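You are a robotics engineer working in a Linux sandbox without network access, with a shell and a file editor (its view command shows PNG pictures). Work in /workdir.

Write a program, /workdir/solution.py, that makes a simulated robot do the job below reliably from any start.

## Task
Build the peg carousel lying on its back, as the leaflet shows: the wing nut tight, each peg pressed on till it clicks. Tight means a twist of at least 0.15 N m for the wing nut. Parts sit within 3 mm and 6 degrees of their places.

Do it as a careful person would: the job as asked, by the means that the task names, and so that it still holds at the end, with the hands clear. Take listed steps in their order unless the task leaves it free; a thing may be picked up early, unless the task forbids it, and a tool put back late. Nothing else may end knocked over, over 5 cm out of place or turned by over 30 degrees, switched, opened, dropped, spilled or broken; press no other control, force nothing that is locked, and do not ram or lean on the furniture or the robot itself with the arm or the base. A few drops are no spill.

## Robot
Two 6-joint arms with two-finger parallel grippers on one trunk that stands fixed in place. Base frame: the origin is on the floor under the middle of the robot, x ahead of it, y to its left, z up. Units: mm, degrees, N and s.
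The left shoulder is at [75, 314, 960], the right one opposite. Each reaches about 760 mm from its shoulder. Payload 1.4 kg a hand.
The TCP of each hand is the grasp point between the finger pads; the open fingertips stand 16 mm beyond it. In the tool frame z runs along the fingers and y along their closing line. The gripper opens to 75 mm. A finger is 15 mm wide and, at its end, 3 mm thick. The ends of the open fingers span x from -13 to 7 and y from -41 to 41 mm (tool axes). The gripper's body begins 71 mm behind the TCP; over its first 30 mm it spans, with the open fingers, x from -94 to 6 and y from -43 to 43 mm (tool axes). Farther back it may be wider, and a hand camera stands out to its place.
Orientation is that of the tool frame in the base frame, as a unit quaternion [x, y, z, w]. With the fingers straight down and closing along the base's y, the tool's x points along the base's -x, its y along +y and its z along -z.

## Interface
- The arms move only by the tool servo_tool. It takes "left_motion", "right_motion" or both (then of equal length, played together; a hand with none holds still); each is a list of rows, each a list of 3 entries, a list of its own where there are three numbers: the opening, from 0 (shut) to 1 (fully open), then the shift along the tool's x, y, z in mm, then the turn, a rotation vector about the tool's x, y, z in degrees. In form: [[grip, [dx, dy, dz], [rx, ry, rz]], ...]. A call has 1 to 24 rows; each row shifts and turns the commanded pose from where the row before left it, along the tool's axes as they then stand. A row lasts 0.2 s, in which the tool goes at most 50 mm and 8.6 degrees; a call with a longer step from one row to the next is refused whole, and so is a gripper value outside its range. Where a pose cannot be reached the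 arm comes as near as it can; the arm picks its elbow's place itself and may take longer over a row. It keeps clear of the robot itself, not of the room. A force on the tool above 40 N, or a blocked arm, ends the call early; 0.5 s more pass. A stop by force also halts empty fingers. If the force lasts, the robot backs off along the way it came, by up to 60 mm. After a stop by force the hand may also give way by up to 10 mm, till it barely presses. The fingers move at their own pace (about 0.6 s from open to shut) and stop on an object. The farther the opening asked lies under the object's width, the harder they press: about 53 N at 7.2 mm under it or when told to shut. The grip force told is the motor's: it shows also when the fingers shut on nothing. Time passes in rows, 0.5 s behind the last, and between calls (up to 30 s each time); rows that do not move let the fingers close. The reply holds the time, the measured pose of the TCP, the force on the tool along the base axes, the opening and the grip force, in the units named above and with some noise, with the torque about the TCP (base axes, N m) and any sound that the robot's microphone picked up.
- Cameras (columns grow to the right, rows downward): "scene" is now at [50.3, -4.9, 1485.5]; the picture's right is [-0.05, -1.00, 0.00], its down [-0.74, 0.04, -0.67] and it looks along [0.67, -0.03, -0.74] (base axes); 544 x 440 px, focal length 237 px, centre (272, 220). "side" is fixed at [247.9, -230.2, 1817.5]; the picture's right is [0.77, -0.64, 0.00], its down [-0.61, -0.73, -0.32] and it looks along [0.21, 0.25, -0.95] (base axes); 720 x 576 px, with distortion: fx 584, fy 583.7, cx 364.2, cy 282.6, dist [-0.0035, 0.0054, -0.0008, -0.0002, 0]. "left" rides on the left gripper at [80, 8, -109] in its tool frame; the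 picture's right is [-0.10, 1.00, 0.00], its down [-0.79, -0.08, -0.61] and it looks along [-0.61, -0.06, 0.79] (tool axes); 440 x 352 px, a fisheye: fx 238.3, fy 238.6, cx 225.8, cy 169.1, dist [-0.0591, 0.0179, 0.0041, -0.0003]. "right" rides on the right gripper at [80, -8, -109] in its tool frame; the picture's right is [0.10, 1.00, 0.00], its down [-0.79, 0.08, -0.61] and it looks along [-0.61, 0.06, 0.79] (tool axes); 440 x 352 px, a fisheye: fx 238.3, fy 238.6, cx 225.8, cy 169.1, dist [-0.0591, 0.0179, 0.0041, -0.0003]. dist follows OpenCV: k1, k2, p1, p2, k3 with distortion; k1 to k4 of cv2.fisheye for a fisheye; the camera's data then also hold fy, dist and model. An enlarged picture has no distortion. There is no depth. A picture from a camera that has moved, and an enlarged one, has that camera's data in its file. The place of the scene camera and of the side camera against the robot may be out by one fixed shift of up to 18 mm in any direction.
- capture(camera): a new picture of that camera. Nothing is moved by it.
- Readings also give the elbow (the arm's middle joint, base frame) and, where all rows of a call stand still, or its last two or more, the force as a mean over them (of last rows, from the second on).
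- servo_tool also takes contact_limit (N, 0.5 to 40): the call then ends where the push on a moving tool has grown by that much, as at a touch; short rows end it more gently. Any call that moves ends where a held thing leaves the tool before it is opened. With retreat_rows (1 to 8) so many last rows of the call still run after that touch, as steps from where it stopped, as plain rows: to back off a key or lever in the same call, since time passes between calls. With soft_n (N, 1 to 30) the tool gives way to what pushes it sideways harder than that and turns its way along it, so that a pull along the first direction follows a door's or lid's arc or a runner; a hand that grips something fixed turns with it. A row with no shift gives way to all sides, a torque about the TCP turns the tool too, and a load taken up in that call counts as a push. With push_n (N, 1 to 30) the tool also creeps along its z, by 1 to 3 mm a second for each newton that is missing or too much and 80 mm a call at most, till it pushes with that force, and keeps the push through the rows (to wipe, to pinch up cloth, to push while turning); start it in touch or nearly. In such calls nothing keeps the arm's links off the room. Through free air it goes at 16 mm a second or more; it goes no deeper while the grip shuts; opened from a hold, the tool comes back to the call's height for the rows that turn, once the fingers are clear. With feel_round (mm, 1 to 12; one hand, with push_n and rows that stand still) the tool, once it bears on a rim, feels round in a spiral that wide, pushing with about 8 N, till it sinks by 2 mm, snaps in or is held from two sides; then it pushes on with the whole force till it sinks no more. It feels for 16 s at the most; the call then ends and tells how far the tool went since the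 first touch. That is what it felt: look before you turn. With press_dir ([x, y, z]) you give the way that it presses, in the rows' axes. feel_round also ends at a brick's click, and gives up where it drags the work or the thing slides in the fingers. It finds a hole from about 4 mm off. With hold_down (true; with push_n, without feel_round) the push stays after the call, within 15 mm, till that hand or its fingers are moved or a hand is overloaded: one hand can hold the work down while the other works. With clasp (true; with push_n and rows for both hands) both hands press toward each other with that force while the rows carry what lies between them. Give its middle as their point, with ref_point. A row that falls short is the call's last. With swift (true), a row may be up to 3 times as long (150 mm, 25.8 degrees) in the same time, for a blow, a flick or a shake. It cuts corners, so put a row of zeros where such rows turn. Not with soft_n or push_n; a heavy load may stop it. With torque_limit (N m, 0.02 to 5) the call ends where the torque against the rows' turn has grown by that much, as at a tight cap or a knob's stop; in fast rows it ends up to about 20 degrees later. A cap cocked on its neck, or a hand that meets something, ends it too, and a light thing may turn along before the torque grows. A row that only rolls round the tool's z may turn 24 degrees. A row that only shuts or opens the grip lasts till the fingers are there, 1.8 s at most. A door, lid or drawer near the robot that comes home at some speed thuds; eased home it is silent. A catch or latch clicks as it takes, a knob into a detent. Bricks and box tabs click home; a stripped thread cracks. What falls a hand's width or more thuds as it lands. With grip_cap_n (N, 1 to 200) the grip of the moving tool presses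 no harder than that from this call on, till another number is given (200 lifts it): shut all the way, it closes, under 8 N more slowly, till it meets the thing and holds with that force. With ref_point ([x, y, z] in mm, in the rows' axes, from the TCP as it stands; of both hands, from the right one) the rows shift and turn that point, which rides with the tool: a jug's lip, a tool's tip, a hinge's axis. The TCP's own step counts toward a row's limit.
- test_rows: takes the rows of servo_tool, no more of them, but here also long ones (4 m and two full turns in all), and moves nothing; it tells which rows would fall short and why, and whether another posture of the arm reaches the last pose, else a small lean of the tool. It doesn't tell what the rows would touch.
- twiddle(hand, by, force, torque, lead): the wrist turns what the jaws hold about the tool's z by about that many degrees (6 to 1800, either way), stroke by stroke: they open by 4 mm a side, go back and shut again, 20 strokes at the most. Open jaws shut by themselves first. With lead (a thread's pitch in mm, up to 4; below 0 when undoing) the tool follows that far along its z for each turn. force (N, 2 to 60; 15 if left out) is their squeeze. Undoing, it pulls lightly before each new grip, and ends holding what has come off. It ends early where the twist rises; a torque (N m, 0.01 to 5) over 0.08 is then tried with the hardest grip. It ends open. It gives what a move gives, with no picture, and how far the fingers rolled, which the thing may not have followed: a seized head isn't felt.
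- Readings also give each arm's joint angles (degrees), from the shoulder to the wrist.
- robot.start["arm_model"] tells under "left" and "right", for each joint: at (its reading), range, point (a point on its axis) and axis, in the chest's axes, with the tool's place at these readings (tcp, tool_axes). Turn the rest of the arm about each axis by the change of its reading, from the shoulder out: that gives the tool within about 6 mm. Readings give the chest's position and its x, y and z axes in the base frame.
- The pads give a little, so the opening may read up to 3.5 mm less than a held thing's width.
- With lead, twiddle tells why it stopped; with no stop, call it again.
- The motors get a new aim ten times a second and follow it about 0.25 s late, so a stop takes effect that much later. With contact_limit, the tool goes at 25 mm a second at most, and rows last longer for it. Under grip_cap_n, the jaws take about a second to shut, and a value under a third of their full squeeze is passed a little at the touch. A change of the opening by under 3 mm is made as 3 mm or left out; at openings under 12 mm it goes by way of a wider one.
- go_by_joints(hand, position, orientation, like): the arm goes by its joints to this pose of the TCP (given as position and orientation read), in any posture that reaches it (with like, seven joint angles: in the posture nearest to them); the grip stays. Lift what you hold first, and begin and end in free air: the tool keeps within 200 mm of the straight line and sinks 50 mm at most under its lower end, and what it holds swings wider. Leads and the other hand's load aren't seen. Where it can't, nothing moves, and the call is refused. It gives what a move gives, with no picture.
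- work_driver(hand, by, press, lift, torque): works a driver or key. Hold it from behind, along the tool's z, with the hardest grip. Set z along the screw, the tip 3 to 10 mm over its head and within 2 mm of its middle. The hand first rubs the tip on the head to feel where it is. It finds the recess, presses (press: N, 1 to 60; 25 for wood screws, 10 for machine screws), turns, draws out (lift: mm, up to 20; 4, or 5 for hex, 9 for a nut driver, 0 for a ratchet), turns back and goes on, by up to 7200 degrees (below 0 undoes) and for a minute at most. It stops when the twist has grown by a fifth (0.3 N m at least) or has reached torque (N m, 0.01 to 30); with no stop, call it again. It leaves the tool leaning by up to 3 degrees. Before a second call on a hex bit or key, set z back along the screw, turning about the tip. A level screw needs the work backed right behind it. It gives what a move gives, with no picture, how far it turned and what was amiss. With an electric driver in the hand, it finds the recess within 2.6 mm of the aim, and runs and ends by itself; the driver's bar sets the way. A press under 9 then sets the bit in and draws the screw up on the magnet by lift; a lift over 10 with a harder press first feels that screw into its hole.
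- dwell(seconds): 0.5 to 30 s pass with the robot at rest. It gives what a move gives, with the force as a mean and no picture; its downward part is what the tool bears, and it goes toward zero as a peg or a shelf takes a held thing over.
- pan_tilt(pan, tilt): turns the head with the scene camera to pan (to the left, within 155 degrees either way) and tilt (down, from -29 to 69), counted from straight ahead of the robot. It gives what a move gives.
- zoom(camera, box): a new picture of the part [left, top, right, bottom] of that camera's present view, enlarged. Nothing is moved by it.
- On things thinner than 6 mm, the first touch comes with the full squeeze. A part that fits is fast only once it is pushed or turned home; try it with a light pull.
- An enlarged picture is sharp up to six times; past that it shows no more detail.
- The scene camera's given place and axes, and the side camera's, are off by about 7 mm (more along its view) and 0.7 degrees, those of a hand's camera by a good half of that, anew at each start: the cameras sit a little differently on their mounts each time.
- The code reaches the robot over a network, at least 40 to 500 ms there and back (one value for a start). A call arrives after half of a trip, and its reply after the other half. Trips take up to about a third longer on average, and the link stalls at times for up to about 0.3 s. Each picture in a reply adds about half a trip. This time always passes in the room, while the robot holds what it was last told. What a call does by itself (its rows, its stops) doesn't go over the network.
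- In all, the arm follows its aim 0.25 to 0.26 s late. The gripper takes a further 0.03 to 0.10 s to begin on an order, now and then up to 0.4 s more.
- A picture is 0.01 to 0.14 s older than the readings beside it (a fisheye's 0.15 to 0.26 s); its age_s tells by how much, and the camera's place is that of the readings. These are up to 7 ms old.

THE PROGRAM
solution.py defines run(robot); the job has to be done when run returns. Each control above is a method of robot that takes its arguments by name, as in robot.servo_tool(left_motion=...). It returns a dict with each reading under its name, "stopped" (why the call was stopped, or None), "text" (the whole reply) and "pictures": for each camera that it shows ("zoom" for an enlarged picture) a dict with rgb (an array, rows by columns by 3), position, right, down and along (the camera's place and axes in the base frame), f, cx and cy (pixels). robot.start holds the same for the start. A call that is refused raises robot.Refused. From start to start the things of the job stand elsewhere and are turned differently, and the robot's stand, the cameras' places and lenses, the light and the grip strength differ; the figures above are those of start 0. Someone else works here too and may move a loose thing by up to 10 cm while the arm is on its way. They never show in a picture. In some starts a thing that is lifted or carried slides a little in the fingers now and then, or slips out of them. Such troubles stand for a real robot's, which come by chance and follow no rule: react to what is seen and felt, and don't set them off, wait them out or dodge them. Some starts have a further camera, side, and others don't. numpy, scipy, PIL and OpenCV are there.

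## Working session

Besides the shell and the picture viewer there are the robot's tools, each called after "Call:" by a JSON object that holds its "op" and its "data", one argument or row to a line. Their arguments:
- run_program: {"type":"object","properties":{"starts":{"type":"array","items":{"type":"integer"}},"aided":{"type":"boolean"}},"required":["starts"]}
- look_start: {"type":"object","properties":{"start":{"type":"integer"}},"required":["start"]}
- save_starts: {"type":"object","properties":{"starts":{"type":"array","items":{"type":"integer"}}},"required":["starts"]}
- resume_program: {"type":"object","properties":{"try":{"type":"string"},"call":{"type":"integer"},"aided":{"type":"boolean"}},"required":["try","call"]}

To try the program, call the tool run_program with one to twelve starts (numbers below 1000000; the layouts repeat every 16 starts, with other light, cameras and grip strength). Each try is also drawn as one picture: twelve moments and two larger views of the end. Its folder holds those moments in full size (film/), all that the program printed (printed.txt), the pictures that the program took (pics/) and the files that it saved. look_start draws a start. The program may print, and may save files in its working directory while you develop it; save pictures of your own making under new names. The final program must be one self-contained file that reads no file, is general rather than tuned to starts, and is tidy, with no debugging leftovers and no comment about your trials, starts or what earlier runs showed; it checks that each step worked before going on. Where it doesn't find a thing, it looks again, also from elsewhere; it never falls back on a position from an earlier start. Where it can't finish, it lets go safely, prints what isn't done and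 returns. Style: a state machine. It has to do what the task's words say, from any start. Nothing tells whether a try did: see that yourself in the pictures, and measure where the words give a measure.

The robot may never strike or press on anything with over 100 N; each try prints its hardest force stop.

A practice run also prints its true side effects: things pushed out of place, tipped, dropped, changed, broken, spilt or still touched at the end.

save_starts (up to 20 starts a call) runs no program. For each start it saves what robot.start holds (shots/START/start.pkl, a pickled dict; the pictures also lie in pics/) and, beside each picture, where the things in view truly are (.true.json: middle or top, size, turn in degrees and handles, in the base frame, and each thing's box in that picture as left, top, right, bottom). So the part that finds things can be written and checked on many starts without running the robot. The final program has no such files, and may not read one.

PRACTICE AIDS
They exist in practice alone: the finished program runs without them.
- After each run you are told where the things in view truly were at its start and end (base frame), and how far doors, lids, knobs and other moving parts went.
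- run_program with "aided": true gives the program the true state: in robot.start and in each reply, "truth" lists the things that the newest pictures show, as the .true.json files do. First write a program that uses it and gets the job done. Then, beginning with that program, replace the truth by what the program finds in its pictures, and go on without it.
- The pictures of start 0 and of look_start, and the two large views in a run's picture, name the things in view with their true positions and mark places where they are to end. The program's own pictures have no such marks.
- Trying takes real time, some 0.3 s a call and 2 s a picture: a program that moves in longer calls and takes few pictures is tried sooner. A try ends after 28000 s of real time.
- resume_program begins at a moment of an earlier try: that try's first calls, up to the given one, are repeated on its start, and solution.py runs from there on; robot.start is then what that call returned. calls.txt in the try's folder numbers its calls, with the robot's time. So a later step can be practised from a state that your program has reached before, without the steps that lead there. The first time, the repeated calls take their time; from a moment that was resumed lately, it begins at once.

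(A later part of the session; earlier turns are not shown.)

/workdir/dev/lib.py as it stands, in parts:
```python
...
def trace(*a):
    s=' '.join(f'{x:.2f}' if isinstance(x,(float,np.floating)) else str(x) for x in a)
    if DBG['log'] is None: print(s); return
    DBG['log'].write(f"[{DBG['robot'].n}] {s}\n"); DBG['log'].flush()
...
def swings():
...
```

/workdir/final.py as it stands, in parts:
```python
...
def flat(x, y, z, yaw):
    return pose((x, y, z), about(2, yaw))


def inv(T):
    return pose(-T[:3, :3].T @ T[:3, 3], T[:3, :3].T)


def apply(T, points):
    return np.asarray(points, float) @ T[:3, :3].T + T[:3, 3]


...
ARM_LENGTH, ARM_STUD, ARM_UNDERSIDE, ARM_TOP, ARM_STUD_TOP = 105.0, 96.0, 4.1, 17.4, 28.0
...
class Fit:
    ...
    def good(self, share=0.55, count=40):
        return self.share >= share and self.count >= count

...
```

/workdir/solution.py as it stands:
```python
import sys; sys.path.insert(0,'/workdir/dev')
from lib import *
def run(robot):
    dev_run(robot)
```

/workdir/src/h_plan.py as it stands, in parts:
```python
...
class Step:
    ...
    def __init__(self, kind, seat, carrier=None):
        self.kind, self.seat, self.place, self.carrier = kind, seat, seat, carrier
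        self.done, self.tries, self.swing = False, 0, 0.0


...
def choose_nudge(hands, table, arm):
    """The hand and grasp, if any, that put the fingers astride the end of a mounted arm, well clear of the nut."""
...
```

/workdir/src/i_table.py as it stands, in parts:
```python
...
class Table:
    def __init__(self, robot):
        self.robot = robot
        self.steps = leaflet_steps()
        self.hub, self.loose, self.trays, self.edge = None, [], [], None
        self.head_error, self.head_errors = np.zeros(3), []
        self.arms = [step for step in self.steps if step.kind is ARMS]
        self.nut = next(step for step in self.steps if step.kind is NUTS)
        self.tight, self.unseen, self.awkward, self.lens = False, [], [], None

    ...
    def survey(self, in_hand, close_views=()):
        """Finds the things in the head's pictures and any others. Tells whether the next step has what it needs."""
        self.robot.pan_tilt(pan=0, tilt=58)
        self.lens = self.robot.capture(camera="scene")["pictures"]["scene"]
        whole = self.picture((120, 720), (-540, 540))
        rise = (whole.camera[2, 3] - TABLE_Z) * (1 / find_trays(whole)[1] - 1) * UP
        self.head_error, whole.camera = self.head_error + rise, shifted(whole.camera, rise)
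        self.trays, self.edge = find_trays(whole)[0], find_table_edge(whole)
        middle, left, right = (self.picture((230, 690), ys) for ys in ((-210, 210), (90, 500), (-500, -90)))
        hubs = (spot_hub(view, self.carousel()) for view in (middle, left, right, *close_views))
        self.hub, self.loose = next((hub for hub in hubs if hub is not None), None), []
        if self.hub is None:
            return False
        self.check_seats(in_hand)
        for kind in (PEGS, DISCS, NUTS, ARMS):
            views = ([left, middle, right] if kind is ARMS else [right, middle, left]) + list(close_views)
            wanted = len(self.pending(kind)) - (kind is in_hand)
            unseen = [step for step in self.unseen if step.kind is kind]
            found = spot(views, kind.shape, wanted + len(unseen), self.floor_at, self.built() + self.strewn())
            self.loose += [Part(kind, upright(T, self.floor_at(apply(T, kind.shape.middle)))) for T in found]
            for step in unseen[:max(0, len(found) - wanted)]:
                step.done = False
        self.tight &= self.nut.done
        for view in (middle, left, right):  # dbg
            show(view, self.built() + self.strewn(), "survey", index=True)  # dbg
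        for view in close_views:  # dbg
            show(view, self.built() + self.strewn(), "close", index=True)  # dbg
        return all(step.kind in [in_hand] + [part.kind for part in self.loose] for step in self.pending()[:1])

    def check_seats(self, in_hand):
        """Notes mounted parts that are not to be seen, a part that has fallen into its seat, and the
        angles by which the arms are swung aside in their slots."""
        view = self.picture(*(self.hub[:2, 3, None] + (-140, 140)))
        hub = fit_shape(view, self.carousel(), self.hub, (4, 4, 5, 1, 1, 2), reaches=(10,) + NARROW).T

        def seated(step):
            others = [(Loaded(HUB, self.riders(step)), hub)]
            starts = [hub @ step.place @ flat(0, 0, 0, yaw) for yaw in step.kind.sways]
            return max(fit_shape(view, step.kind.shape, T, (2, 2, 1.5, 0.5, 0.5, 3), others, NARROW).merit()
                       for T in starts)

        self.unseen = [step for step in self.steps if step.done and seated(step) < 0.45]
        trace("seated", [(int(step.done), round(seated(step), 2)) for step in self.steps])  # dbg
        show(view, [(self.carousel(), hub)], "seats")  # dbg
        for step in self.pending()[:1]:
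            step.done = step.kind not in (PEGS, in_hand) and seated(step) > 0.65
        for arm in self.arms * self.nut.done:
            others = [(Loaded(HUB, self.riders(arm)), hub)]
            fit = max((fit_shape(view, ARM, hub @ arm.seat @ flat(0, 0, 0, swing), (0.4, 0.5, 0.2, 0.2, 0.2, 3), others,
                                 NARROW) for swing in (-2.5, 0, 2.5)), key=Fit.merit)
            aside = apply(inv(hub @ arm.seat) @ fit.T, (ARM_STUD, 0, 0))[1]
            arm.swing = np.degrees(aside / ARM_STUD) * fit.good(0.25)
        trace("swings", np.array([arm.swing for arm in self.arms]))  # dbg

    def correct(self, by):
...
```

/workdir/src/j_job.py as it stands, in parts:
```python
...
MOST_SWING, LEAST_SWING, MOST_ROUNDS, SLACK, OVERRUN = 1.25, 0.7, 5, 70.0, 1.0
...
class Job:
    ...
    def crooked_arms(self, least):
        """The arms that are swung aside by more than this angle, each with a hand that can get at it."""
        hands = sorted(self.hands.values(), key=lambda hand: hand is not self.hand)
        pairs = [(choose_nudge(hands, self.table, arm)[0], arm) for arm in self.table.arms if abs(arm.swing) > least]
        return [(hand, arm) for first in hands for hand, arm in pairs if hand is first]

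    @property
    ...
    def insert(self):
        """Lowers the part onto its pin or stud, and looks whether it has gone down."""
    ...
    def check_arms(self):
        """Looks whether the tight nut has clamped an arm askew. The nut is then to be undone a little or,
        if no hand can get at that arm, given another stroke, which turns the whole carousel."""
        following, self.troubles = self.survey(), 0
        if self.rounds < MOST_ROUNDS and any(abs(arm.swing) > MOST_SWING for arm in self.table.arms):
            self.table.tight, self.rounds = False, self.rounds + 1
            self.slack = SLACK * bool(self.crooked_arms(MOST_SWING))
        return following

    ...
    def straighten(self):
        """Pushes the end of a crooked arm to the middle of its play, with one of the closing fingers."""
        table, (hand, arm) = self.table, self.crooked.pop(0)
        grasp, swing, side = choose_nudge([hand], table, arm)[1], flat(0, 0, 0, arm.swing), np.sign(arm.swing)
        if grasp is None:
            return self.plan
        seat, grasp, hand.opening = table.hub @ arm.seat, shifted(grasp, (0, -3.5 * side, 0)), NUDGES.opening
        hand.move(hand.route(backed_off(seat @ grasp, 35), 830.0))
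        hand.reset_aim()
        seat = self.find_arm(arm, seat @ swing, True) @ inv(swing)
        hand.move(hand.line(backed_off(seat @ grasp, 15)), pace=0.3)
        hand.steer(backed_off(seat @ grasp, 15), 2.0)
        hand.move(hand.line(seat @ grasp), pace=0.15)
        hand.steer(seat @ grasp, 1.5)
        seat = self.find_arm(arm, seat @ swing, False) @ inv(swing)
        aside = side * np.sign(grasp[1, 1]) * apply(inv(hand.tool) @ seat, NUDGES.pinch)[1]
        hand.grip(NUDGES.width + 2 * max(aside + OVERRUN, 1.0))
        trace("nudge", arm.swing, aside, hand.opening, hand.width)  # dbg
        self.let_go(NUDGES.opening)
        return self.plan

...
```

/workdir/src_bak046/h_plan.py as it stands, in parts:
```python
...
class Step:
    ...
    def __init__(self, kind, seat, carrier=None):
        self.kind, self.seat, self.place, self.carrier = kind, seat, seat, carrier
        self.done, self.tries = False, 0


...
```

Call:
{"op": "run_program", "data": {
  "starts": [147,151,152,154,157,160,155,156,158,159,161,162],
  "aided": true
}}

```text
start 147: the program ran to its end; ended at 1799 s after 1063 calls; force stops 0; side effects: none; picture: runs/051_start147/film.png
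truly, at the start (base frame, mm): carousel hub middle [525.0, 50.0, 761.0], turned 180.0 degrees; carousel arm middle [417.0, 357.0, 758.0], turned -88.0 degrees; carousel arm middle [460.0, 358.0, 758.0], turned -88.0 degrees; carousel arm middle [503.0, 360.0, 758.0], turned -88.0 degrees; carousel arm middle [546.0, 362.0, 758.0], turned -88.0 degrees; carousel arm middle [589.0, 364.0, 758.0], turned -88.0 degrees; carousel arm middle [632.0, 365.0, 758.0], turned -88.0 degrees; locking disc middle [588.0, -211.0, 749.0], turned -89.0 degrees; swivel peg middle [427.0, -189.0, 781.0], turned -89.0 degrees; swivel peg middle [429.0, -264.0, 781.0], turned -89.0 degrees; swivel peg middle [430.0, -339.0, 781.0], turned -89.0 degrees; swivel peg middle [497.0, -188.0, 781.0], turned -89.0 degrees; swivel peg middle [499.0, -263.0, 781.0], turned -89.0 degrees; swivel peg middle [500.0, -338.0, 781.0], turned -89.0 degrees; wing nut middle [590.0, -316.0, 755.0], turned -89.0 degrees; peg tray middle [514.0, -262.0, 746.0], turned -89.0 degrees
truly, at the end (base frame, mm): carousel hub middle [406.0, -10.0, 761.0], turned 125.0 degrees; carousel arm middle [504.0, 18.0, 754.0], turned 6.0 degrees; carousel arm middle [407.0, -51.0, 754.0], turned -114.0 degrees; carousel arm middle [397.0, 68.0, 754.0], turned 124.0 degrees; carousel arm middle [367.0, 5.0, 754.0], turned -175.0 degrees; carousel arm middle [465.0, 74.0, 754.0], turned 66.0 degrees; carousel arm middle [476.0, -45.0, 754.0], turned -54.0 degrees; locking disc middle [436.0, 12.0, 763.0], turned 79.0 degrees; swivel peg middle [484.0, 117.0, 795.0], turned -114.0 degrees; swivel peg middle [320.0, 0.0, 795.0], turned -175.0 degrees; swivel peg middle [388.0, -94.0, 795.0], turned -114.0 degrees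; swivel peg middle [551.0, 23.0, 795.0], turned 6.0 degrees; swivel peg middle [371.0, 107.0, 795.0], turned 125.0 degrees; swivel peg middle [503.0, -83.0, 795.0], turned -54.0 degrees; wing nut middle [436.0, 11.0, 779.0], turned -31.0 degrees; arm tray middle [525.0, 361.0, 746.0], turned -88.0 degrees
The carousel is built.
real 1428 s, cpu 126 s

start 151: the program ran to its end; ended at 1918 s after 1071 calls; force stops 0; side effects: none; picture: runs/051_start151/film.png
truly, at the start (base frame, mm): carousel hub middle [427.0, -163.0, 761.0], turned 138.0 degrees; carousel arm middle [271.0, 167.0, 758.0], turned -97.0 degrees; carousel arm middle [314.0, 162.0, 758.0], turned -97.0 degrees; carousel arm middle [357.0, 157.0, 758.0], turned -97.0 degrees; carousel arm middle [400.0, 152.0, 758.0], turned -97.0 degrees; carousel arm middle [442.0, 146.0, 758.0], turned -97.0 degrees; carousel arm middle [485.0, 141.0, 758.0], turned -97.0 degrees; locking disc middle [450.0, -370.0, 749.0], turned -90.0 degrees; swivel peg middle [290.0, -345.0, 781.0], turned -90.0 degrees; swivel peg middle [290.0, -420.0, 781.0], turned -90.0 degrees; swivel peg middle [290.0, -495.0, 781.0], turned -90.0 degrees; swivel peg middle [360.0, -345.0, 781.0], turned -90.0 degrees; swivel peg middle [360.0, -420.0, 781.0], turned -90.0 degrees; swivel peg middle [360.0, -495.0, 781.0], turned -90.0 degrees; wing nut middle [450.0, -475.0, 755.0], turned -90.0 degrees; arm tray middle [378.0, 154.0, 746.0], turned -97.0 degrees
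truly, at the end (base frame, mm): carousel hub middle [313.0, -129.0, 761.0], turned 59.0 degrees; carousel arm middle [379.0, -208.0, 754.0], turned -60.0 degrees; carousel arm middle [380.0, -88.0, 754.0], turned 60.0 degrees; carousel arm middle [275.0, -147.0, 754.0], turned 179.0 degrees; carousel arm middle [311.0, -87.0, 754.0], turned 119.0 degrees; carousel arm middle [414.0, -148.0, 754.0], turned 0.0 degrees; carousel arm middle [309.0, -207.0, 754.0], turned -121.0 degrees; locking disc middle [345.0, -147.0, 763.0], turned 102.0 degrees; swivel peg middle [403.0, -48.0, 795.0], turned 59.0 degrees; swivel peg middle [403.0, -248.0, 795.0], turned -59.0 degrees; swivel peg middle [288.0, -46.0, 795.0], turned 119.0 degrees; swivel peg middle [460.0, -148.0, 795.0], turned -179.0 degrees; swivel peg middle [286.0, -247.0, 795.0], turned 60.0 degrees; swivel peg middle [228.0, -146.0, 795.0], turned 0.0 degrees; wing nut middle [344.0, -148.0, 779.0], turned -102.0 degrees; peg tray middle [374.0, -419.0, 746.0], turned -90.0 degrees
fetch: the arm has moved
The carousel is built.
real 1525 s, cpu 149 s

start 152: the program ran to its end; ended at 1752 s after 1028 calls; force stops 0; side effects: none; picture: runs/051_start152/film.png
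truly, at the start (base frame, mm): carousel hub middle [422.0, 72.0, 761.0], turned 85.0 degrees; carousel arm middle [318.0, 397.0, 758.0], turned -98.0 degrees; carousel arm middle [361.0, 391.0, 758.0], turned -98.0 degrees; carousel arm middle [403.0, 384.0, 758.0], turned -98.0 degrees; carousel arm middle [446.0, 378.0, 758.0], turned -98.0 degrees; carousel arm middle [488.0, 372.0, 758.0], turned -98.0 degrees; carousel arm middle [531.0, 366.0, 758.0], turned -98.0 degrees; locking disc middle [493.0, -170.0, 749.0], turned -93.0 degrees; swivel peg middle [335.0, -138.0, 781.0], turned -93.0 degrees; swivel peg middle [331.0, -213.0, 781.0], turned -93.0 degrees; swivel peg middle [328.0, -288.0, 781.0], turned -93.0 degrees; swivel peg middle [404.0, -141.0, 781.0], turned -93.0 degrees; swivel peg middle [401.0, -216.0, 781.0], turned -93.0 degrees; swivel peg middle [398.0, -291.0, 781.0], turned -93.0 degrees; wing nut middle [488.0, -275.0, 755.0], turned -93.0 degrees; arm tray middle [425.0, 382.0, 746.0], turned -98.0 degrees
truly, at the end (base frame, mm): carousel hub middle [342.0, 39.0, 761.0], turned 141.0 degrees; carousel arm middle [420.0, 24.0, 754.0], turned -39.0 degrees; carousel arm middle [376.0, 136.0, 754.0], turned 81.0 degrees; carousel arm middle [312.0, 111.0, 754.0], turned 141.0 degrees; carousel arm middle [301.0, 42.0, 754.0], turned -159.0 degrees; carousel arm middle [355.0, -1.0, 754.0], turned -98.0 degrees; carousel arm middle [431.0, 92.0, 754.0], turned 22.0 degrees; locking disc middle [366.0, 68.0, 763.0], turned 86.0 degrees; swivel peg middle [474.0, 110.0, 795.0], turned 23.0 degrees; swivel peg middle [258.0, 25.0, 795.0], turned -157.0 degrees; swivel peg middle [349.0, -47.0, 795.0], turned 83.0 degrees; swivel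 peg middle [384.0, 182.0, 795.0], turned -98.0 degrees; swivel peg middle [275.0, 140.0, 795.0], turned 141.0 degrees; swivel peg middle [457.0, -6.0, 795.0], turned 142.0 degrees; wing nut middle [366.0, 67.0, 779.0], turned -18.0 degrees; arm tray middle [424.0, 382.0, 746.0], turned -98.0 degrees
fetch: a part is not where it was seen before
press: stopped in row 3 (right hand): the arm was blocked; the commanded pose is now the measured one
The carousel is built.
real 1443 s, cpu 156 s

start 154: the program ran to its end; ended at 1591 s after 1002 calls; force stops 0; side effects: none; picture: runs/051_start154/film.png
truly, at the start (base frame, mm): carousel hub middle [497.0, 2.0, 761.0], turned -159.0 degrees; carousel arm middle [314.0, 346.0, 758.0], turned -92.0 degrees; carousel arm middle [357.0, 345.0, 758.0], turned -92.0 degrees; carousel arm middle [400.0, 343.0, 758.0], turned -92.0 degrees; carousel arm middle [443.0, 341.0, 758.0], turned -92.0 degrees; carousel arm middle [486.0, 340.0, 758.0], turned -92.0 degrees; carousel arm middle [529.0, 338.0, 758.0], turned -92.0 degrees; locking disc middle [507.0, -220.0, 749.0], turned -93.0 degrees; swivel peg middle [349.0, -186.0, 781.0], turned -93.0 degrees; swivel peg middle [345.0, -261.0, 781.0], turned -93.0 degrees; swivel peg middle [341.0, -336.0, 781.0], turned -93.0 degrees; swivel peg middle [419.0, -190.0, 781.0], turned -93.0 degrees; swivel peg middle [415.0, -265.0, 781.0], turned -93.0 degrees; swivel peg middle [410.0, -340.0, 781.0], turned -93.0 degrees; wing nut middle [501.0, -325.0, 755.0], turned -93.0 degrees; peg tray middle [430.0, -266.0, 746.0], turned -93.0 degrees
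truly, at the end (base frame, mm): carousel hub middle [320.0, 29.0, 761.0], turned 107.0 degrees; carousel arm middle [377.0, -26.0, 754.0], turned -72.0 degrees; carousel arm middle [402.0, 91.0, 754.0], turned 48.0 degrees; carousel arm middle [309.0, -12.0, 754.0], turned -132.0 degrees; carousel arm middle [288.0, 55.0, 754.0], turned 167.0 degrees; carousel arm middle [334.0, 106.0, 754.0], turned 108.0 degrees; carousel arm middle [423.0, 25.0, 754.0], turned -12.0 degrees; locking disc middle [355.0, 39.0, 763.0], turned 113.0 degrees; swivel peg middle [278.0, -46.0, 795.0], turned 49.0 degrees; swivel peg middle [434.0, 125.0, 795.0], turned -131.0 degrees; swivel peg middle [320.0, 150.0, 795.0], turned 109.0 degrees; swivel peg middle [242.0, 66.0, 795.0], turned 167.0 degrees; swivel peg middle [391.0, -71.0, 795.0], turned -72.0 degrees; swivel peg middle [468.0, 15.0, 795.0], turned 170.0 degrees; wing nut middle [356.0, 40.0, 779.0], turned 96.0 degrees; arm tray middle [422.0, 342.0, 746.0], turned -92.0 degrees
The carousel is built.
real 1330 s, cpu 130 s

start 157: the program ran to its end; ended at 2000 s after 1046 calls; force stops 0; side effects: none; picture: runs/051_start157/film.png
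truly, at the start (base frame, mm): carousel hub middle [436.0, 59.0, 761.0], turned 0.0 degrees; carousel arm middle [316.0, 343.0, 758.0], turned -92.0 degrees; carousel arm middle [359.0, 341.0, 758.0], turned -92.0 degrees; carousel arm middle [402.0, 339.0, 758.0], turned -92.0 degrees; carousel arm middle [445.0, 338.0, 758.0], turned -92.0 degrees; carousel arm middle [488.0, 336.0, 758.0], turned -92.0 degrees; carousel arm middle [531.0, 334.0, 758.0], turned -92.0 degrees; locking disc middle [524.0, -212.0, 749.0], turned -93.0 degrees; swivel peg middle [366.0, -177.0, 781.0], turned -93.0 degrees; swivel peg middle [361.0, -252.0, 781.0], turned -93.0 degrees; swivel peg middle [357.0, -327.0, 781.0], turned -93.0 degrees; swivel peg middle [436.0, -182.0, 781.0], turned -93.0 degrees; swivel peg middle [431.0, -256.0, 781.0], turned -93.0 degrees; swivel peg middle [427.0, -331.0, 781.0], turned -93.0 degrees; wing nut middle [518.0, -317.0, 755.0], turned -93.0 degrees; arm tray middle [424.0, 339.0, 746.0], turned -92.0 degrees
truly, at the end (base frame, mm): carousel hub middle [387.0, 39.0, 761.0], turned -106.0 degrees; carousel arm middle [302.0, 98.0, 754.0], turned 135.0 degrees; carousel arm middle [400.0, 0.0, 754.0], turned -46.0 degrees; carousel arm middle [418.0, 67.0, 754.0], turned 15.0 degrees; carousel arm middle [332.0, -18.0, 754.0], turned -106.0 degrees; carousel arm middle [285.0, 32.0, 754.0], turned -165.0 degrees; carousel arm middle [369.0, 116.0, 754.0], turned 76.0 degrees; locking disc middle [351.0, 49.0, 763.0], turned -120.0 degrees; swivel peg middle [239.0, 20.0, 795.0], turned 15.0 degrees; swivel peg middle [464.0, 79.0, 795.0], turned -165.0 degrees; swivel peg middle [380.0, 161.0, 795.0], turned -104.0 degrees;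 swivel peg middle [269.0, 131.0, 795.0], turned 135.0 degrees; swivel peg middle [319.0, -63.0, 795.0], turned -105.0 degrees; swivel peg middle [432.0, -33.0, 795.0], turned 135.0 degrees; wing nut middle [351.0, 49.0, 779.0], turned 97.0 degrees; arm tray middle [424.0, 339.0, 746.0], turned -92.0 degrees
The carousel is built.
real 1444 s, cpu 123 s

start 160: the program ran to its end; ended at 1854 s after 1059 calls; force stops 0; side effects: none; picture: runs/051_start160/film.png
truly, at the start (base frame, mm): carousel hub middle [474.0, 116.0, 761.0], turned 79.0 degrees; carousel arm middle [414.0, 337.0, 758.0], turned -95.0 degrees; carousel arm middle [457.0, 334.0, 758.0], turned -95.0 degrees; carousel arm middle [500.0, 330.0, 758.0], turned -95.0 degrees; carousel arm middle [543.0, 326.0, 758.0], turned -95.0 degrees; carousel arm middle [586.0, 323.0, 758.0], turned -95.0 degrees; carousel arm middle [629.0, 319.0, 758.0], turned -95.0 degrees; locking disc middle [623.0, -159.0, 749.0], turned -91.0 degrees; swivel peg middle [463.0, -133.0, 781.0], turned -91.0 degrees; swivel peg middle [462.0, -208.0, 781.0], turned -91.0 degrees; swivel peg middle [462.0, -283.0, 781.0], turned -91.0 degrees; swivel peg middle [533.0, -133.0, 781.0], turned -91.0 degrees; swivel peg middle [532.0, -208.0, 781.0], turned -91.0 degrees; swivel peg middle [532.0, -283.0, 781.0], turned -91.0 degrees; wing nut middle [622.0, -264.0, 755.0], turned -91.0 degrees; arm tray middle [521.0, 328.0, 746.0], turned -95.0 degrees
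truly, at the end (base frame, mm): carousel hub middle [418.0, 27.0, 761.0], turned 156.0 degrees; carousel arm middle [489.0, 102.0, 754.0], turned 37.0 degrees; carousel arm middle [370.0, 89.0, 754.0], turned 156.0 degrees; carousel arm middle [441.0, -9.0, 754.0], turned -84.0 degrees; carousel arm middle [378.0, 20.0, 754.0], turned -143.0 degrees; carousel arm middle [426.0, 129.0, 754.0], turned 96.0 degrees; carousel arm middle [497.0, 34.0, 754.0], turned -23.0 degrees; locking disc middle [433.0, 60.0, 763.0], turned 112.0 degrees; swivel peg middle [526.0, 130.0, 795.0], turned 38.0 degrees; swivel peg middle [421.0, 176.0, 795.0], turned 97.0 degrees; swivel peg middle [446.0, -55.0, 795.0], turned -83.0 degrees; swivel peg middle [327.0, 107.0, 795.0], turned 156.0 degrees; swivel peg middle [540.0, 16.0, 795.0], turned 157.0 degrees; swivel peg middle [340.0, -8.0, 795.0], turned -143.0 degrees; wing nut middle [433.0, 60.0, 779.0], turned -5.0 degrees; arm tray middle [522.0, 328.0, 746.0], turned -95.0 degrees
shift_hub: a part is not where it was seen before
The carousel is built.
real 1476 s, cpu 142 s

start 155: the program ran to its end; ended at 666 s after 363 calls; force stops 0; side effects: none; picture: runs/051_start155/film.png
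truly, at the start (base frame, mm): carousel hub middle [499.0, -86.0, 761.0], turned 128.0 degrees; carousel arm middle [417.0, 227.0, 758.0], turned -96.0 degrees; carousel arm middle [460.0, 222.0, 758.0], turned -96.0 degrees; carousel arm middle [492.0, 205.0, 758.0], turned 82.0 degrees; carousel arm middle [546.0, 213.0, 758.0], turned -96.0 degrees; carousel arm middle [588.0, 208.0, 758.0], turned -96.0 degrees; carousel arm middle [631.0, 204.0, 758.0], turned -96.0 degrees; locking disc middle [592.0, -306.0, 749.0], turned -90.0 degrees; swivel peg middle [432.0, -282.0, 781.0], turned -90.0 degrees; swivel peg middle [432.0, -357.0, 781.0], turned -90.0 degrees; swivel peg middle [433.0, -432.0, 781.0], turned -90.0 degrees; swivel peg middle [502.0, -281.0, 781.0], turned -90.0 degrees; swivel peg middle [502.0, -356.0, 781.0], turned -90.0 degrees; swivel peg middle [503.0, -431.0, 781.0], turned -90.0 degrees; wing nut middle [593.0, -411.0, 755.0], turned -90.0 degrees; arm tray middle [524.0, 215.0, 746.0], turned -96.0 degrees
truly, at the end (base frame, mm): carousel hub middle [412.0, -21.0, 761.0], turned 28.0 degrees; carousel arm middle [429.0, -123.0, 754.0], turned -89.0 degrees; carousel arm middle [434.0, 16.0, 754.0], turned 85.0 degrees; carousel arm middle [492.0, -22.0, 754.0], turned 26.0 degrees; carousel arm middle [371.0, -17.0, 754.0], turned 148.0 degrees; carousel arm middle [489.0, -90.0, 754.0], turned -31.0 degrees; carousel arm middle [369.0, -87.0, 754.0], turned -151.0 degrees; locking disc middle [430.0, -53.0, 763.0], turned 13.0 degrees; swivel peg middle [432.0, -282.0, 781.0], turned -90.0 degrees; swivel peg middle [432.0, -357.0, 781.0], turned -90.0 degrees; swivel peg middle [433.0, -432.0, 781.0], turned -90.0 degrees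; swivel peg middle [502.0, -281.0, 781.0], turned -90.0 degrees; swivel peg middle [502.0, -356.0, 781.0], turned -90.0 degrees; swivel peg middle [503.0, -431.0, 781.0], turned -90.0 degrees; wing nut middle [617.0, -334.0, 755.0], turned -80.0 degrees; peg tray middle [517.0, -356.0, 746.0], turned -90.0 degrees
fetch: a part is not where it was seen before
Traceback (most recent call last):
  File "/workdir/src/j_job.py", line 288, in survey
    return self.plan if self.table.survey(self.part and self.part.kind) else self.search
                        ~~~~~~~~~~~~~~~~~^^^^^^^^^^^^^^^^^^^^^^^^^^^^^^
  File "/workdir/src/i_table.py", line 65, in survey
    self.check_seats(in_hand)
    ~~~~~~~~~~~~~~~~^^^^^^^^^
  File "/workdir/src/i_table.py", line 98, in check_seats
    for arm in self.arms * self.nut.done:
               ~~~~~~~~~~^~~~~~~~~~~~~~~
TypeError: can't multiply sequence by non-int of type 'numpy.bool'
real 467 s, cpu 72 s

start 156: the program ran to its end; ended at 2083 s after 1076 calls; force stops 0; side effects: none; picture: runs/051_start156/film.png
truly, at the start (base frame, mm): carousel hub middle [529.0, -46.0, 761.0], turned -88.0 degrees; carousel arm middle [412.0, 195.0, 758.0], turned -58.0 degrees; carousel arm middle [448.0, 218.0, 758.0], turned -58.0 degrees; carousel arm middle [485.0, 240.0, 758.0], turned -58.0 degrees; carousel arm middle [522.0, 263.0, 758.0], turned -58.0 degrees; carousel arm middle [558.0, 285.0, 758.0], turned -58.0 degrees; carousel arm middle [595.0, 308.0, 758.0], turned -58.0 degrees; locking disc middle [573.0, -269.0, 749.0], turned -96.0 degrees; swivel peg middle [417.0, -228.0, 781.0], turned -96.0 degrees; swivel peg middle [409.0, -303.0, 781.0], turned -96.0 degrees; swivel peg middle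 [401.0, -377.0, 781.0], turned -96.0 degrees; swivel peg middle [486.0, -235.0, 781.0], turned -96.0 degrees; swivel peg middle [479.0, -310.0, 781.0], turned -96.0 degrees; swivel peg middle [471.0, -384.0, 781.0], turned -96.0 degrees; wing nut middle [562.0, -374.0, 755.0], turned -96.0 degrees; arm tray middle [503.0, 252.0, 746.0], turned -58.0 degrees
truly, at the end (base frame, mm): carousel hub middle [391.0, 0.0, 761.0], turned 25.0 degrees; carousel arm middle [401.0, -102.0, 754.0], turned -94.0 degrees; carousel arm middle [350.0, 6.0, 754.0], turned 146.0 degrees; carousel arm middle [412.0, 36.0, 754.0], turned 85.0 degrees; carousel arm middle [470.0, -4.0, 754.0], turned 25.0 degrees; carousel arm middle [463.0, -73.0, 754.0], turned -34.0 degrees; carousel arm middle [345.0, -63.0, 754.0], turned -154.0 degrees; locking disc middle [407.0, -34.0, 763.0], turned -1.0 degrees; swivel peg middle [502.0, -99.0, 795.0], turned 146.0 degrees; swivel peg middle [416.0, 82.0, 795.0], turned -94.0 degrees; swivel peg middle [311.0, 32.0, 795.0], turned 146.0 degrees; swivel peg middle [398.0, -149.0, 795.0], turned -94.0 degrees; swivel peg middle [512.0, 15.0, 795.0], turned -156.0 degrees; swivel peg middle [303.0, -84.0, 795.0], turned -154.0 degrees; wing nut middle [407.0, -34.0, 779.0], turned -137.0 degrees; peg tray middle [492.0, -311.0, 746.0], turned -96.0 degrees
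The carousel is built.
real 1548 s, cpu 145 s

start 158: the program ran to its end; ended at 1576 s after 1005 calls; force stops 0; side effects: none; picture: runs/051_start158/film.png
truly, at the start (base frame, mm): carousel hub middle [542.0, -75.0, 761.0], turned 14.0 degrees; carousel arm middle [422.0, 216.0, 758.0], turned -92.0 degrees; carousel arm middle [465.0, 215.0, 758.0], turned -92.0 degrees; carousel arm middle [508.0, 214.0, 758.0], turned -92.0 degrees; carousel arm middle [551.0, 212.0, 758.0], turned -92.0 degrees; carousel arm middle [594.0, 211.0, 758.0], turned -92.0 degrees; carousel arm middle [637.0, 210.0, 758.0], turned -92.0 degrees; locking disc middle [569.0, -306.0, 749.0], turned -81.0 degrees; swivel peg middle [407.0, -305.0, 781.0], turned -81.0 degrees; swivel peg middle [419.0, -379.0, 781.0], turned -81.0 degrees; swivel peg middle [430.0, -453.0, 781.0], turned -81.0 degrees; swivel peg middle [476.0, -295.0, 781.0], turned -81.0 degrees; swivel peg middle [488.0, -369.0, 781.0], turned -81.0 degrees; swivel peg middle [499.0, -443.0, 781.0], turned -81.0 degrees; wing nut middle [585.0, -409.0, 755.0], turned -81.0 degrees; peg tray middle [503.0, -366.0, 746.0], turned -81.0 degrees
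truly, at the end (base frame, mm): carousel hub middle [435.0, -102.0, 761.0], turned 136.0 degrees; carousel arm middle [527.0, -56.0, 754.0], turned 16.0 degrees; carousel arm middle [444.0, -143.0, 754.0], turned -104.0 degrees; carousel arm middle [394.0, -95.0, 754.0], turned -164.0 degrees; carousel arm middle [411.0, -27.0, 754.0], turned 136.0 degrees; carousel arm middle [478.0, -9.0, 754.0], turned 76.0 degrees; carousel arm middle [511.0, -124.0, 754.0], turned -43.0 degrees; locking disc middle [461.0, -76.0, 763.0], turned -134.0 degrees; swivel peg middle [572.0, -43.0, 795.0], turned 17.0 degrees; swivel peg middle [349.0, -107.0, 795.0], turned 17.0 degrees; swivel peg middle [545.0, -155.0, 795.0], turned -42.0 degrees; swivel peg middle [432.0, -188.0, 795.0], turned 77.0 degrees; swivel peg middle [489.0, 36.0, 795.0], turned 78.0 degrees; swivel peg middle [377.0, 5.0, 795.0], turned -44.0 degrees; wing nut middle [461.0, -75.0, 779.0], turned -27.0 degrees; peg tray middle [501.0, -366.0, 746.0], turned -81.0 degrees
The carousel is built.
real 1249 s, cpu 122 s

start 159: the program ran to its end; ended at 1875 s after 1015 calls; force stops 0; side effects: none; picture: runs/051_start159/film.png
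truly, at the start (base frame, mm): carousel hub middle [474.0, -80.0, 761.0], turned -160.0 degrees; carousel arm middle [354.0, 178.0, 758.0], turned -92.0 degrees; carousel arm middle [397.0, 177.0, 758.0], turned -92.0 degrees; carousel arm middle [440.0, 175.0, 758.0], turned -92.0 degrees; carousel arm middle [483.0, 174.0, 758.0], turned -92.0 degrees; carousel arm middle [526.0, 173.0, 758.0], turned -92.0 degrees; carousel arm middle [569.0, 172.0, 758.0], turned -92.0 degrees; locking disc middle [550.0, -320.0, 749.0], turned -90.0 degrees; swivel peg middle [390.0, -295.0, 781.0], turned -90.0 degrees; swivel peg middle [390.0, -370.0, 781.0], turned -90.0 degrees; swivel peg middle [390.0, -445.0, 781.0], turned -90.0 degrees; swivel peg middle [460.0, -295.0, 781.0], turned -90.0 degrees; swivel peg middle [460.0, -370.0, 781.0], turned -90.0 degrees; swivel peg middle [460.0, -445.0, 781.0], turned -90.0 degrees; wing nut middle [550.0, -425.0, 755.0], turned -90.0 degrees; peg tray middle [475.0, -370.0, 746.0], turned -90.0 degrees
truly, at the end (base frame, mm): carousel hub middle [423.0, -62.0, 761.0], turned -24.0 degrees; carousel arm middle [352.0, -136.0, 754.0], turned -144.0 degrees; carousel arm middle [402.0, -26.0, 754.0], turned 95.0 degrees; carousel arm middle [464.0, -54.0, 754.0], turned 37.0 degrees; carousel arm middle [472.0, -123.0, 754.0], turned -23.0 degrees; carousel arm middle [417.0, -164.0, 754.0], turned -83.0 degrees; carousel arm middle [346.0, -67.0, 754.0], turned 155.0 degrees; locking disc middle [408.0, -96.0, 763.0], turned 84.0 degrees; swivel peg middle [397.0, 20.0, 795.0], turned -83.0 degrees; swivel peg middle [423.0, -210.0, 795.0], turned -83.0 degrees; swivel peg middle [315.0, -164.0, 795.0], turned 37.0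 degrees; swivel peg middle [515.0, -141.0, 795.0], turned 157.0 degrees; swivel peg middle [502.0, -26.0, 795.0], turned 36.0 degrees; swivel peg middle [303.0, -47.0, 795.0], turned -24.0 degrees; wing nut middle [408.0, -95.0, 779.0], turned -178.0 degrees; peg tray middle [475.0, -370.0, 746.0], turned -90.0 degrees
The carousel is built.
real 1423 s, cpu 164 s

start 161: the program ran to its end; ended at 1604 s after 1006 calls; force stops 0; side effects: none; picture: runs/051_start161/film.png
truly, at the start (base frame, mm): carousel hub middle [491.0, -51.0, 761.0], turned -141.0 degrees; carousel arm middle [371.0, 279.0, 758.0], turned -100.0 degrees; carousel arm middle [414.0, 272.0, 758.0], turned -100.0 degrees; carousel arm middle [456.0, 265.0, 758.0], turned -100.0 degrees; carousel arm middle [499.0, 257.0, 758.0], turned -100.0 degrees; carousel arm middle [541.0, 250.0, 758.0], turned -100.0 degrees; carousel arm middle [583.0, 243.0, 758.0], turned -100.0 degrees; locking disc middle [550.0, -270.0, 749.0], turned -90.0 degrees; swivel peg middle [390.0, -245.0, 781.0], turned -90.0 degrees; swivel peg middle [390.0, -320.0, 781.0], turned -90.0 degrees; swivel peg middle [390.0, -395.0, 781.0], turned -90.0 degrees; swivel peg middle [460.0, -245.0, 781.0], turned -90.0 degrees; swivel peg middle [460.0, -320.0, 781.0], turned -90.0 degrees; swivel peg middle [460.0, -395.0, 781.0], turned -90.0 degrees; wing nut middle [550.0, -375.0, 755.0], turned -90.0 degrees; peg tray middle [475.0, -320.0, 746.0], turned -90.0 degrees
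truly, at the end (base frame, mm): carousel hub middle [379.0, -23.0, 761.0], turned 82.0 degrees; carousel arm middle [470.0, -70.0, 754.0], turned -38.0 degrees; carousel arm middle [425.0, 40.0, 754.0], turned 82.0 degrees; carousel arm middle [352.0, -54.0, 754.0], turned -158.0 degrees; carousel arm middle [361.0, 14.0, 754.0], turned 143.0 degrees; carousel arm middle [480.0, -2.0, 754.0], turned 22.0 degrees; carousel arm middle [406.0, -97.0, 754.0], turned -98.0 degrees; locking disc middle [415.0, -28.0, 763.0], turned 85.0 degrees; swivel peg middle [308.0, -71.0, 795.0], turned -158.0 degrees; swivel peg middle [432.0, 87.0, 795.0], turned -97.0 degrees; swivel peg middle [523.0, 15.0, 795.0], turned 23.0 degrees; swivel peg middle [324.0, 43.0, 795.0], turned 143.0 degrees; swivel peg middle [399.0, -143.0, 795.0], turned 83.0 degrees; swivel peg middle [507.0, -99.0, 795.0], turned -38.0 degrees; wing nut middle [416.0, -28.0, 779.0], turned 72.0 degrees; peg tray middle [474.0, -319.0, 746.0], turned -90.0 degrees
The carousel is built.
real 1308 s, cpu 123 s

start 162: the program ran to its end; ended at 1541 s after 976 calls; force stops 0; side effects: none; picture: runs/051_start162/film.png
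truly, at the start (base frame, mm): carousel hub middle [490.0, -85.0, 761.0], turned -25.0 degrees; carousel arm middle [366.0, 189.0, 758.0], turned -82.0 degrees; carousel arm middle [409.0, 195.0, 758.0], turned -82.0 degrees; carousel arm middle [451.0, 201.0, 758.0], turned -82.0 degrees; carousel arm middle [494.0, 207.0, 758.0], turned -82.0 degrees; carousel arm middle [536.0, 213.0, 758.0], turned -82.0 degrees; carousel arm middle [579.0, 219.0, 758.0], turned -82.0 degrees; locking disc middle [553.0, -370.0, 749.0], turned -91.0 degrees; swivel peg middle [394.0, -340.0, 781.0], turned -91.0 degrees; swivel peg middle [392.0, -415.0, 781.0], turned -91.0 degrees; swivel peg middle [390.0, -490.0, 781.0], turned -91.0 degrees; swivel peg middle [464.0, -342.0, 781.0], turned -91.0 degrees; swivel peg middle [462.0, -417.0, 781.0], turned -91.0 degrees; swivel peg middle [460.0, -492.0, 781.0], turned -91.0 degrees; wing nut middle [550.0, -474.0, 755.0], turned -91.0 degrees; peg tray middle [477.0, -418.0, 746.0], turned -91.0 degrees
truly, at the end (base frame, mm): carousel hub middle [405.0, -77.0, 761.0], turned 9.0 degrees; carousel arm middle [387.0, -178.0, 754.0], turned -110.0 degrees; carousel arm middle [368.0, -60.0, 754.0], turned 129.0 degrees; carousel arm middle [435.0, -48.0, 754.0], turned 70.0 degrees; carousel arm middle [479.0, -102.0, 754.0], turned 9.0 degrees; carousel arm middle [455.0, -167.0, 754.0], turned -51.0 degrees; carousel arm middle [343.0, -125.0, 754.0], turned -170.0 degrees; locking disc middle [411.0, -114.0, 763.0], turned 126.0 degrees; swivel peg middle [338.0, -23.0, 795.0], turned -51.0 degrees; swivel peg middle [371.0, -222.0, 795.0], turned 70.0 degrees; swivel peg middle [526.0, -94.0, 795.0], turned 9.0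 degrees; swivel peg middle [484.0, -203.0, 795.0], turned 130.0 degrees; swivel peg middle [451.0, -4.0, 795.0], turned 70.0 degrees; swivel peg middle [297.0, -133.0, 795.0], turned 10.0 degrees; wing nut middle [411.0, -113.0, 779.0], turned -149.0 degrees; peg tray middle [476.0, -417.0, 746.0], turned -92.0 degrees
The carousel is built.
real 1242 s, cpu 140 s
```

```bash
cd /workdir && python - <<'E'
import sys; sys.path.insert(0,'tools'); from ed import *
sub('src/i_table.py','for arm in self.arms * self.nut.done:','for arm in self.arms if self.nut.done else ():')
E
grep -nE "\] \*|\) \* \(?(not|bool|self\.|table\.)" src/*.py | grep -v dbg | cut -c1-190
cat > tools/sw.sh <<'E'
for d in runs/$1_start*; do echo "== ${d: -3} slack $(grep -c 'STATE slacken' $d/log.txt) checks $(grep -c 'STATE check_arms' $d/log.txt) nudges $(grep -c ' nudge ' $d/log.txt) | $(grep SWING $d/log.txt | tail -1 | cut -d'|' -f2) | $(grep swings $d/log.txt | tail -1)"; grep TROUBLE $d/log.txt | cut -c1-100; done
E
bash tools/sw.sh 051
```

```text
src/c_parts.py:21:                            at=heading(yaw)[:2] * PIN_RADIUS))
src/d_view.py:46:    pixels = lens["f"] * local[:, :2] * (bent / sideways)[:, None] + (lens["cx"], lens["cy"])
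src/d_view.py:71:        across = unit(tangent)[:, ::-1] * (1, -1)
src/d_view.py:82:        crease = own[0] & own[1] & ((normal[1] * normal[2]).sum(1) < 0.9)
src/d_view.py:97:        to_top = view.project(apply(T, point - 0.1 * n2[index] * (1, 1, 0))) - pixel
src/d_view.py:107:        return pixel, tangent, tangent[:, ::-1] * (1, -1)
src/d_view.py:114:        line = pixel[:, None] + offsets[:, None] * across[:, None]
src/d_view.py:127:        return pixel + (offsets[best] + fine * step)[:, None] * across, across, strength
src/d_view.py:166:                pull = np.c_[across, -(across * local[:, :2]).sum(1) / local[:, 2]] * view.f / local[:, 2:]
src/f_hand.py:94:        pulse = start + step + np.sign(step) * self.band[which]
src/f_hand.py:114:                step[3:5] *= np.linalg.norm(levers * step, axis=0)[3:5] > tolerance / 2
src/f_hand.py:134:        self.send([self.nominal.inverse(self.aim)] * 2)
src/h_plan.py:158:              for tray in table.trays if tray[1, 3] * hand.chain.base[1] > 0
src/j_job.py:40:        undone += ["tightening the wing nut"] * (not self.table.tight)
src/j_job.py:129:        self.part, self.held = part, held @ pose(((inv(hand.tool @ held) @ part.T)[:3, 3] * (1, 0, 1)))
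src/j_job.py:166:        hand.move([hand.joints] * 3, load=load)
src/j_job.py:497:            self.table.awkward += [outer_end(self.table.hub, self.step)] * 2
src/j_job.py:509:            hand.send([aim] * 3)
src/j_job.py:513:        hand.send([joints] * 3)
== 147 slack 2 checks 2 nudges 6 |    1   0  -1   1   1   1  | [1063] swings [ 0.4  0.3 -0.9  0.6  0.8  0.6]
== 151 slack 2 checks 2 nudges 3 |    0  -0   1   1   1   0  | [1071] swings [-0.5 -0.3  0.1  0.7  0.9  0. ]
[119] TROUBLE the arm has moved
== 152 slack 1 checks 2 nudges 6 |    1  -0  -0  -0   1   0  | [1028] swings [ 0.3 -0.   0.6  0.5  1.2  0.1]
[137] TROUBLE a part is not where it was seen before
[929] TROUBLE stopped in row 3 (right hand): the arm was blocked; the commanded pose is now the meas
== 154 slack 2 checks 2 nudges 3 |    1  -0   1   1   1   1  | [1002] swings [ 0.9 -0.5  0.6  0.5  0.3  0.8]
== 155 slack 0 checks 0 nudges 0 |    0  -3  -2   1   3   1  | [11] swings [0. 0. 0. 0. 0. 0.]
[354] TROUBLE a part is not where it was seen before
== 156 slack 1 checks 2 nudges 4 |    1   0  -0   1   1   1  | [1076] swings [ 0.5  0.1 -0.2  0.4  0.5  0.6]
== 157 slack 2 checks 2 nudges 6 |    1   0   0   1   1   2  | [1046] swings [ 0.3 -0.1 -0.5 -0.1  0.5  1.1]
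== 158 slack 1 checks 2 nudges 5 |    0   0   0   0   0   1  | [1005] swings [-0.1 -0.   0.6  0.   0.8  0.5]
== 159 slack 2 checks 2 nudges 6 |   -1   1   1   1   0  -1  | [1015] swings [-0.1  1.2  1.1  1.3  0.4 -0.1]
== 160 slack 1 checks 2 nudges 5 |    0   1  -0   0   1   1  | [1059] swings [ 0.1  0.4  0.5 -0.1  1.   1.3]
[21] TROUBLE a part is not where it was seen before
== 161 slack 2 checks 2 nudges 3 |    0   1   0  -0   0   0  | [1006] swings [0.6 0.9 0.3 0.1 0.5 0.5]
== 162 slack 1 checks 2 nudges 6 |   -0   1   0  -0   1   1  | [976] swings [-0.3  0.7  0.2  0.1  0.6  1. ]
```

```bash
cd /workdir && python - <<'E'
import sys; sys.path.insert(0,'tools'); from ed import *
f='src/i_table.py'
sub(f,'self.hub, self.loose, self.trays, self.edge = None, [], [], None','self.hub, self.loose, self.swings, self.trays, self.edge = None, [], {}, [], None')
sub(f,'self.hub, self.loose = next((hub for hub in hubs if hub is not None), None), []','self.hub, self.loose, self.swings = next((hub for hub in hubs if hub is not None), None), [], {}')
sub(f,'''            aside = apply(inv(hub @ arm.seat) @ fit.T, (ARM_STUD, 0, 0))[1]
            arm.swing = np.degrees(aside / ARM_STUD) * fit.good(0.25)
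        trace("swings", np.array([arm.swing for arm in self.arms]))  # dbg
''','''            if fit.good(0.25):
                self.swings[arm] = np.degrees(apply(inv(hub @ arm.seat) @ fit.T, (ARM_STUD, 0, 0))[1] / ARM_STUD)
        trace("swings", np.array([self.swings.get(arm, np.nan) for arm in self.arms]))  # dbg
''')
sub('src/h_plan.py','self.done, self.tries, self.swing = False, 0, 0.0','self.done, self.tries = False, 0')
f='src/j_job.py'
sub(f,'''        pairs = [(choose_nudge(hands, self.table, arm)[0], arm) for arm in self.table.arms if abs(arm.swing) > least]
''','''        pairs = [(choose_nudge(hands, self.table, arm)[0], arm)
                 for arm, swing in self.table.swings.items() if abs(swing) > least]
''')
sub(f,'any(abs(arm.swing) > MOST_SWING for arm in self.table.arms)','any(abs(swing) > MOST_SWING for swing in self.table.swings.values())')
sub(f,'''        grasp, swing, side = choose_nudge([hand], table, arm)[1], flat(0, 0, 0, arm.swing), np.sign(arm.swing)
        if grasp is None:
            return self.plan
''','''        grasp = choose_nudge([hand], table, arm)[1]
        if grasp is None:
            return self.plan
        swing, side = flat(0, 0, 0, table.swings[arm]), np.sign(table.swings[arm])
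''')
sub(f,'trace("nudge", arm.swing,','trace("nudge", table.swings[arm],')
E
grep -n "\.swing\b" src/*.py; grep -n "def straighten" -A26 src/j_job.py; python tools/build.py; grep -n "ConvexHull\|KDTree" src/*.py | cut -c1-170
```

```text
591:    def straighten(self):
592-        """Pushes the end of a crooked arm to the middle of its play, with one of the closing fingers."""
593-        table, (hand, arm) = self.table, self.crooked.pop(0)
594-        grasp = choose_nudge([hand], table, arm)[1]
595-        if grasp is None:
596-            return self.plan
597-        swing, side = flat(0, 0, 0, table.swings[arm]), np.sign(table.swings[arm])
598-        seat, grasp, hand.opening = table.hub @ arm.seat, shifted(grasp, (0, -3.5 * side, 0)), NUDGES.opening
599-        hand.move(hand.route(backed_off(seat @ grasp, 35), 830.0))
600-        hand.reset_aim()
601-        seat = self.find_arm(arm, seat @ swing, True) @ inv(swing)
602-        hand.move(hand.line(backed_off(seat @ grasp, 15)), pace=0.3)
603-        hand.steer(backed_off(seat @ grasp, 15), 2.0)
604-        hand.move(hand.line(seat @ grasp), pace=0.15)
605-        hand.steer(seat @ grasp, 1.5)
606-        seat = self.find_arm(arm, seat @ swing, False) @ inv(swing)
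607-        aside = side * np.sign(grasp[1, 1]) * apply(inv(hand.tool) @ seat, NUDGES.pinch)[1]
608-        hand.grip(NUDGES.width + 2 * max(aside + OVERRUN, 1.0))
609-        trace("nudge", table.swings[arm], aside, hand.opening, hand.width)  # dbg
610-        self.let_go(NUDGES.opening)
611-        return self.plan
612-
613-    def put_back(self):
614-        """Sets the held part down at its place on the tray; a peg goes beside the pin that it stood on."""
615-        table, hand, part = self.table, self.hand, self.part
616-        places = [shifted(part.T, 20 * (part.kind is PEGS) * heading(yaw)) for yaw in ALL_ROUND]
617-        place = min(places, key=lambda T: tray_gap(table.trays, T[:3, 3]))
/workdir/final.py 1996 lines; long: []
undefined []
unused [] attrs []
src/a_head.py:6:from scipy.spatial import ConvexHull, KDTree
src/b_shapes.py:13:        hull = ConvexHull(corners)
src/g_find.py:119:        wire = KDTree(apply(flat(0, 0, 0, yaw + HOOK_YAW), HOOK_WIRE)[:, :2]).query(offsets)[0]
src/h_plan.py:156:    others = KDTree(obstacles(table.strewn() + table.built())[:, :2])
```

```bash
cd /workdir && cp final.py solution.py && cp -r src src_bak052 && cp final.py final_052.py && python -c "import solution; print('ok')" && grep -c dbg solution.py
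```

```text
ok
0
```

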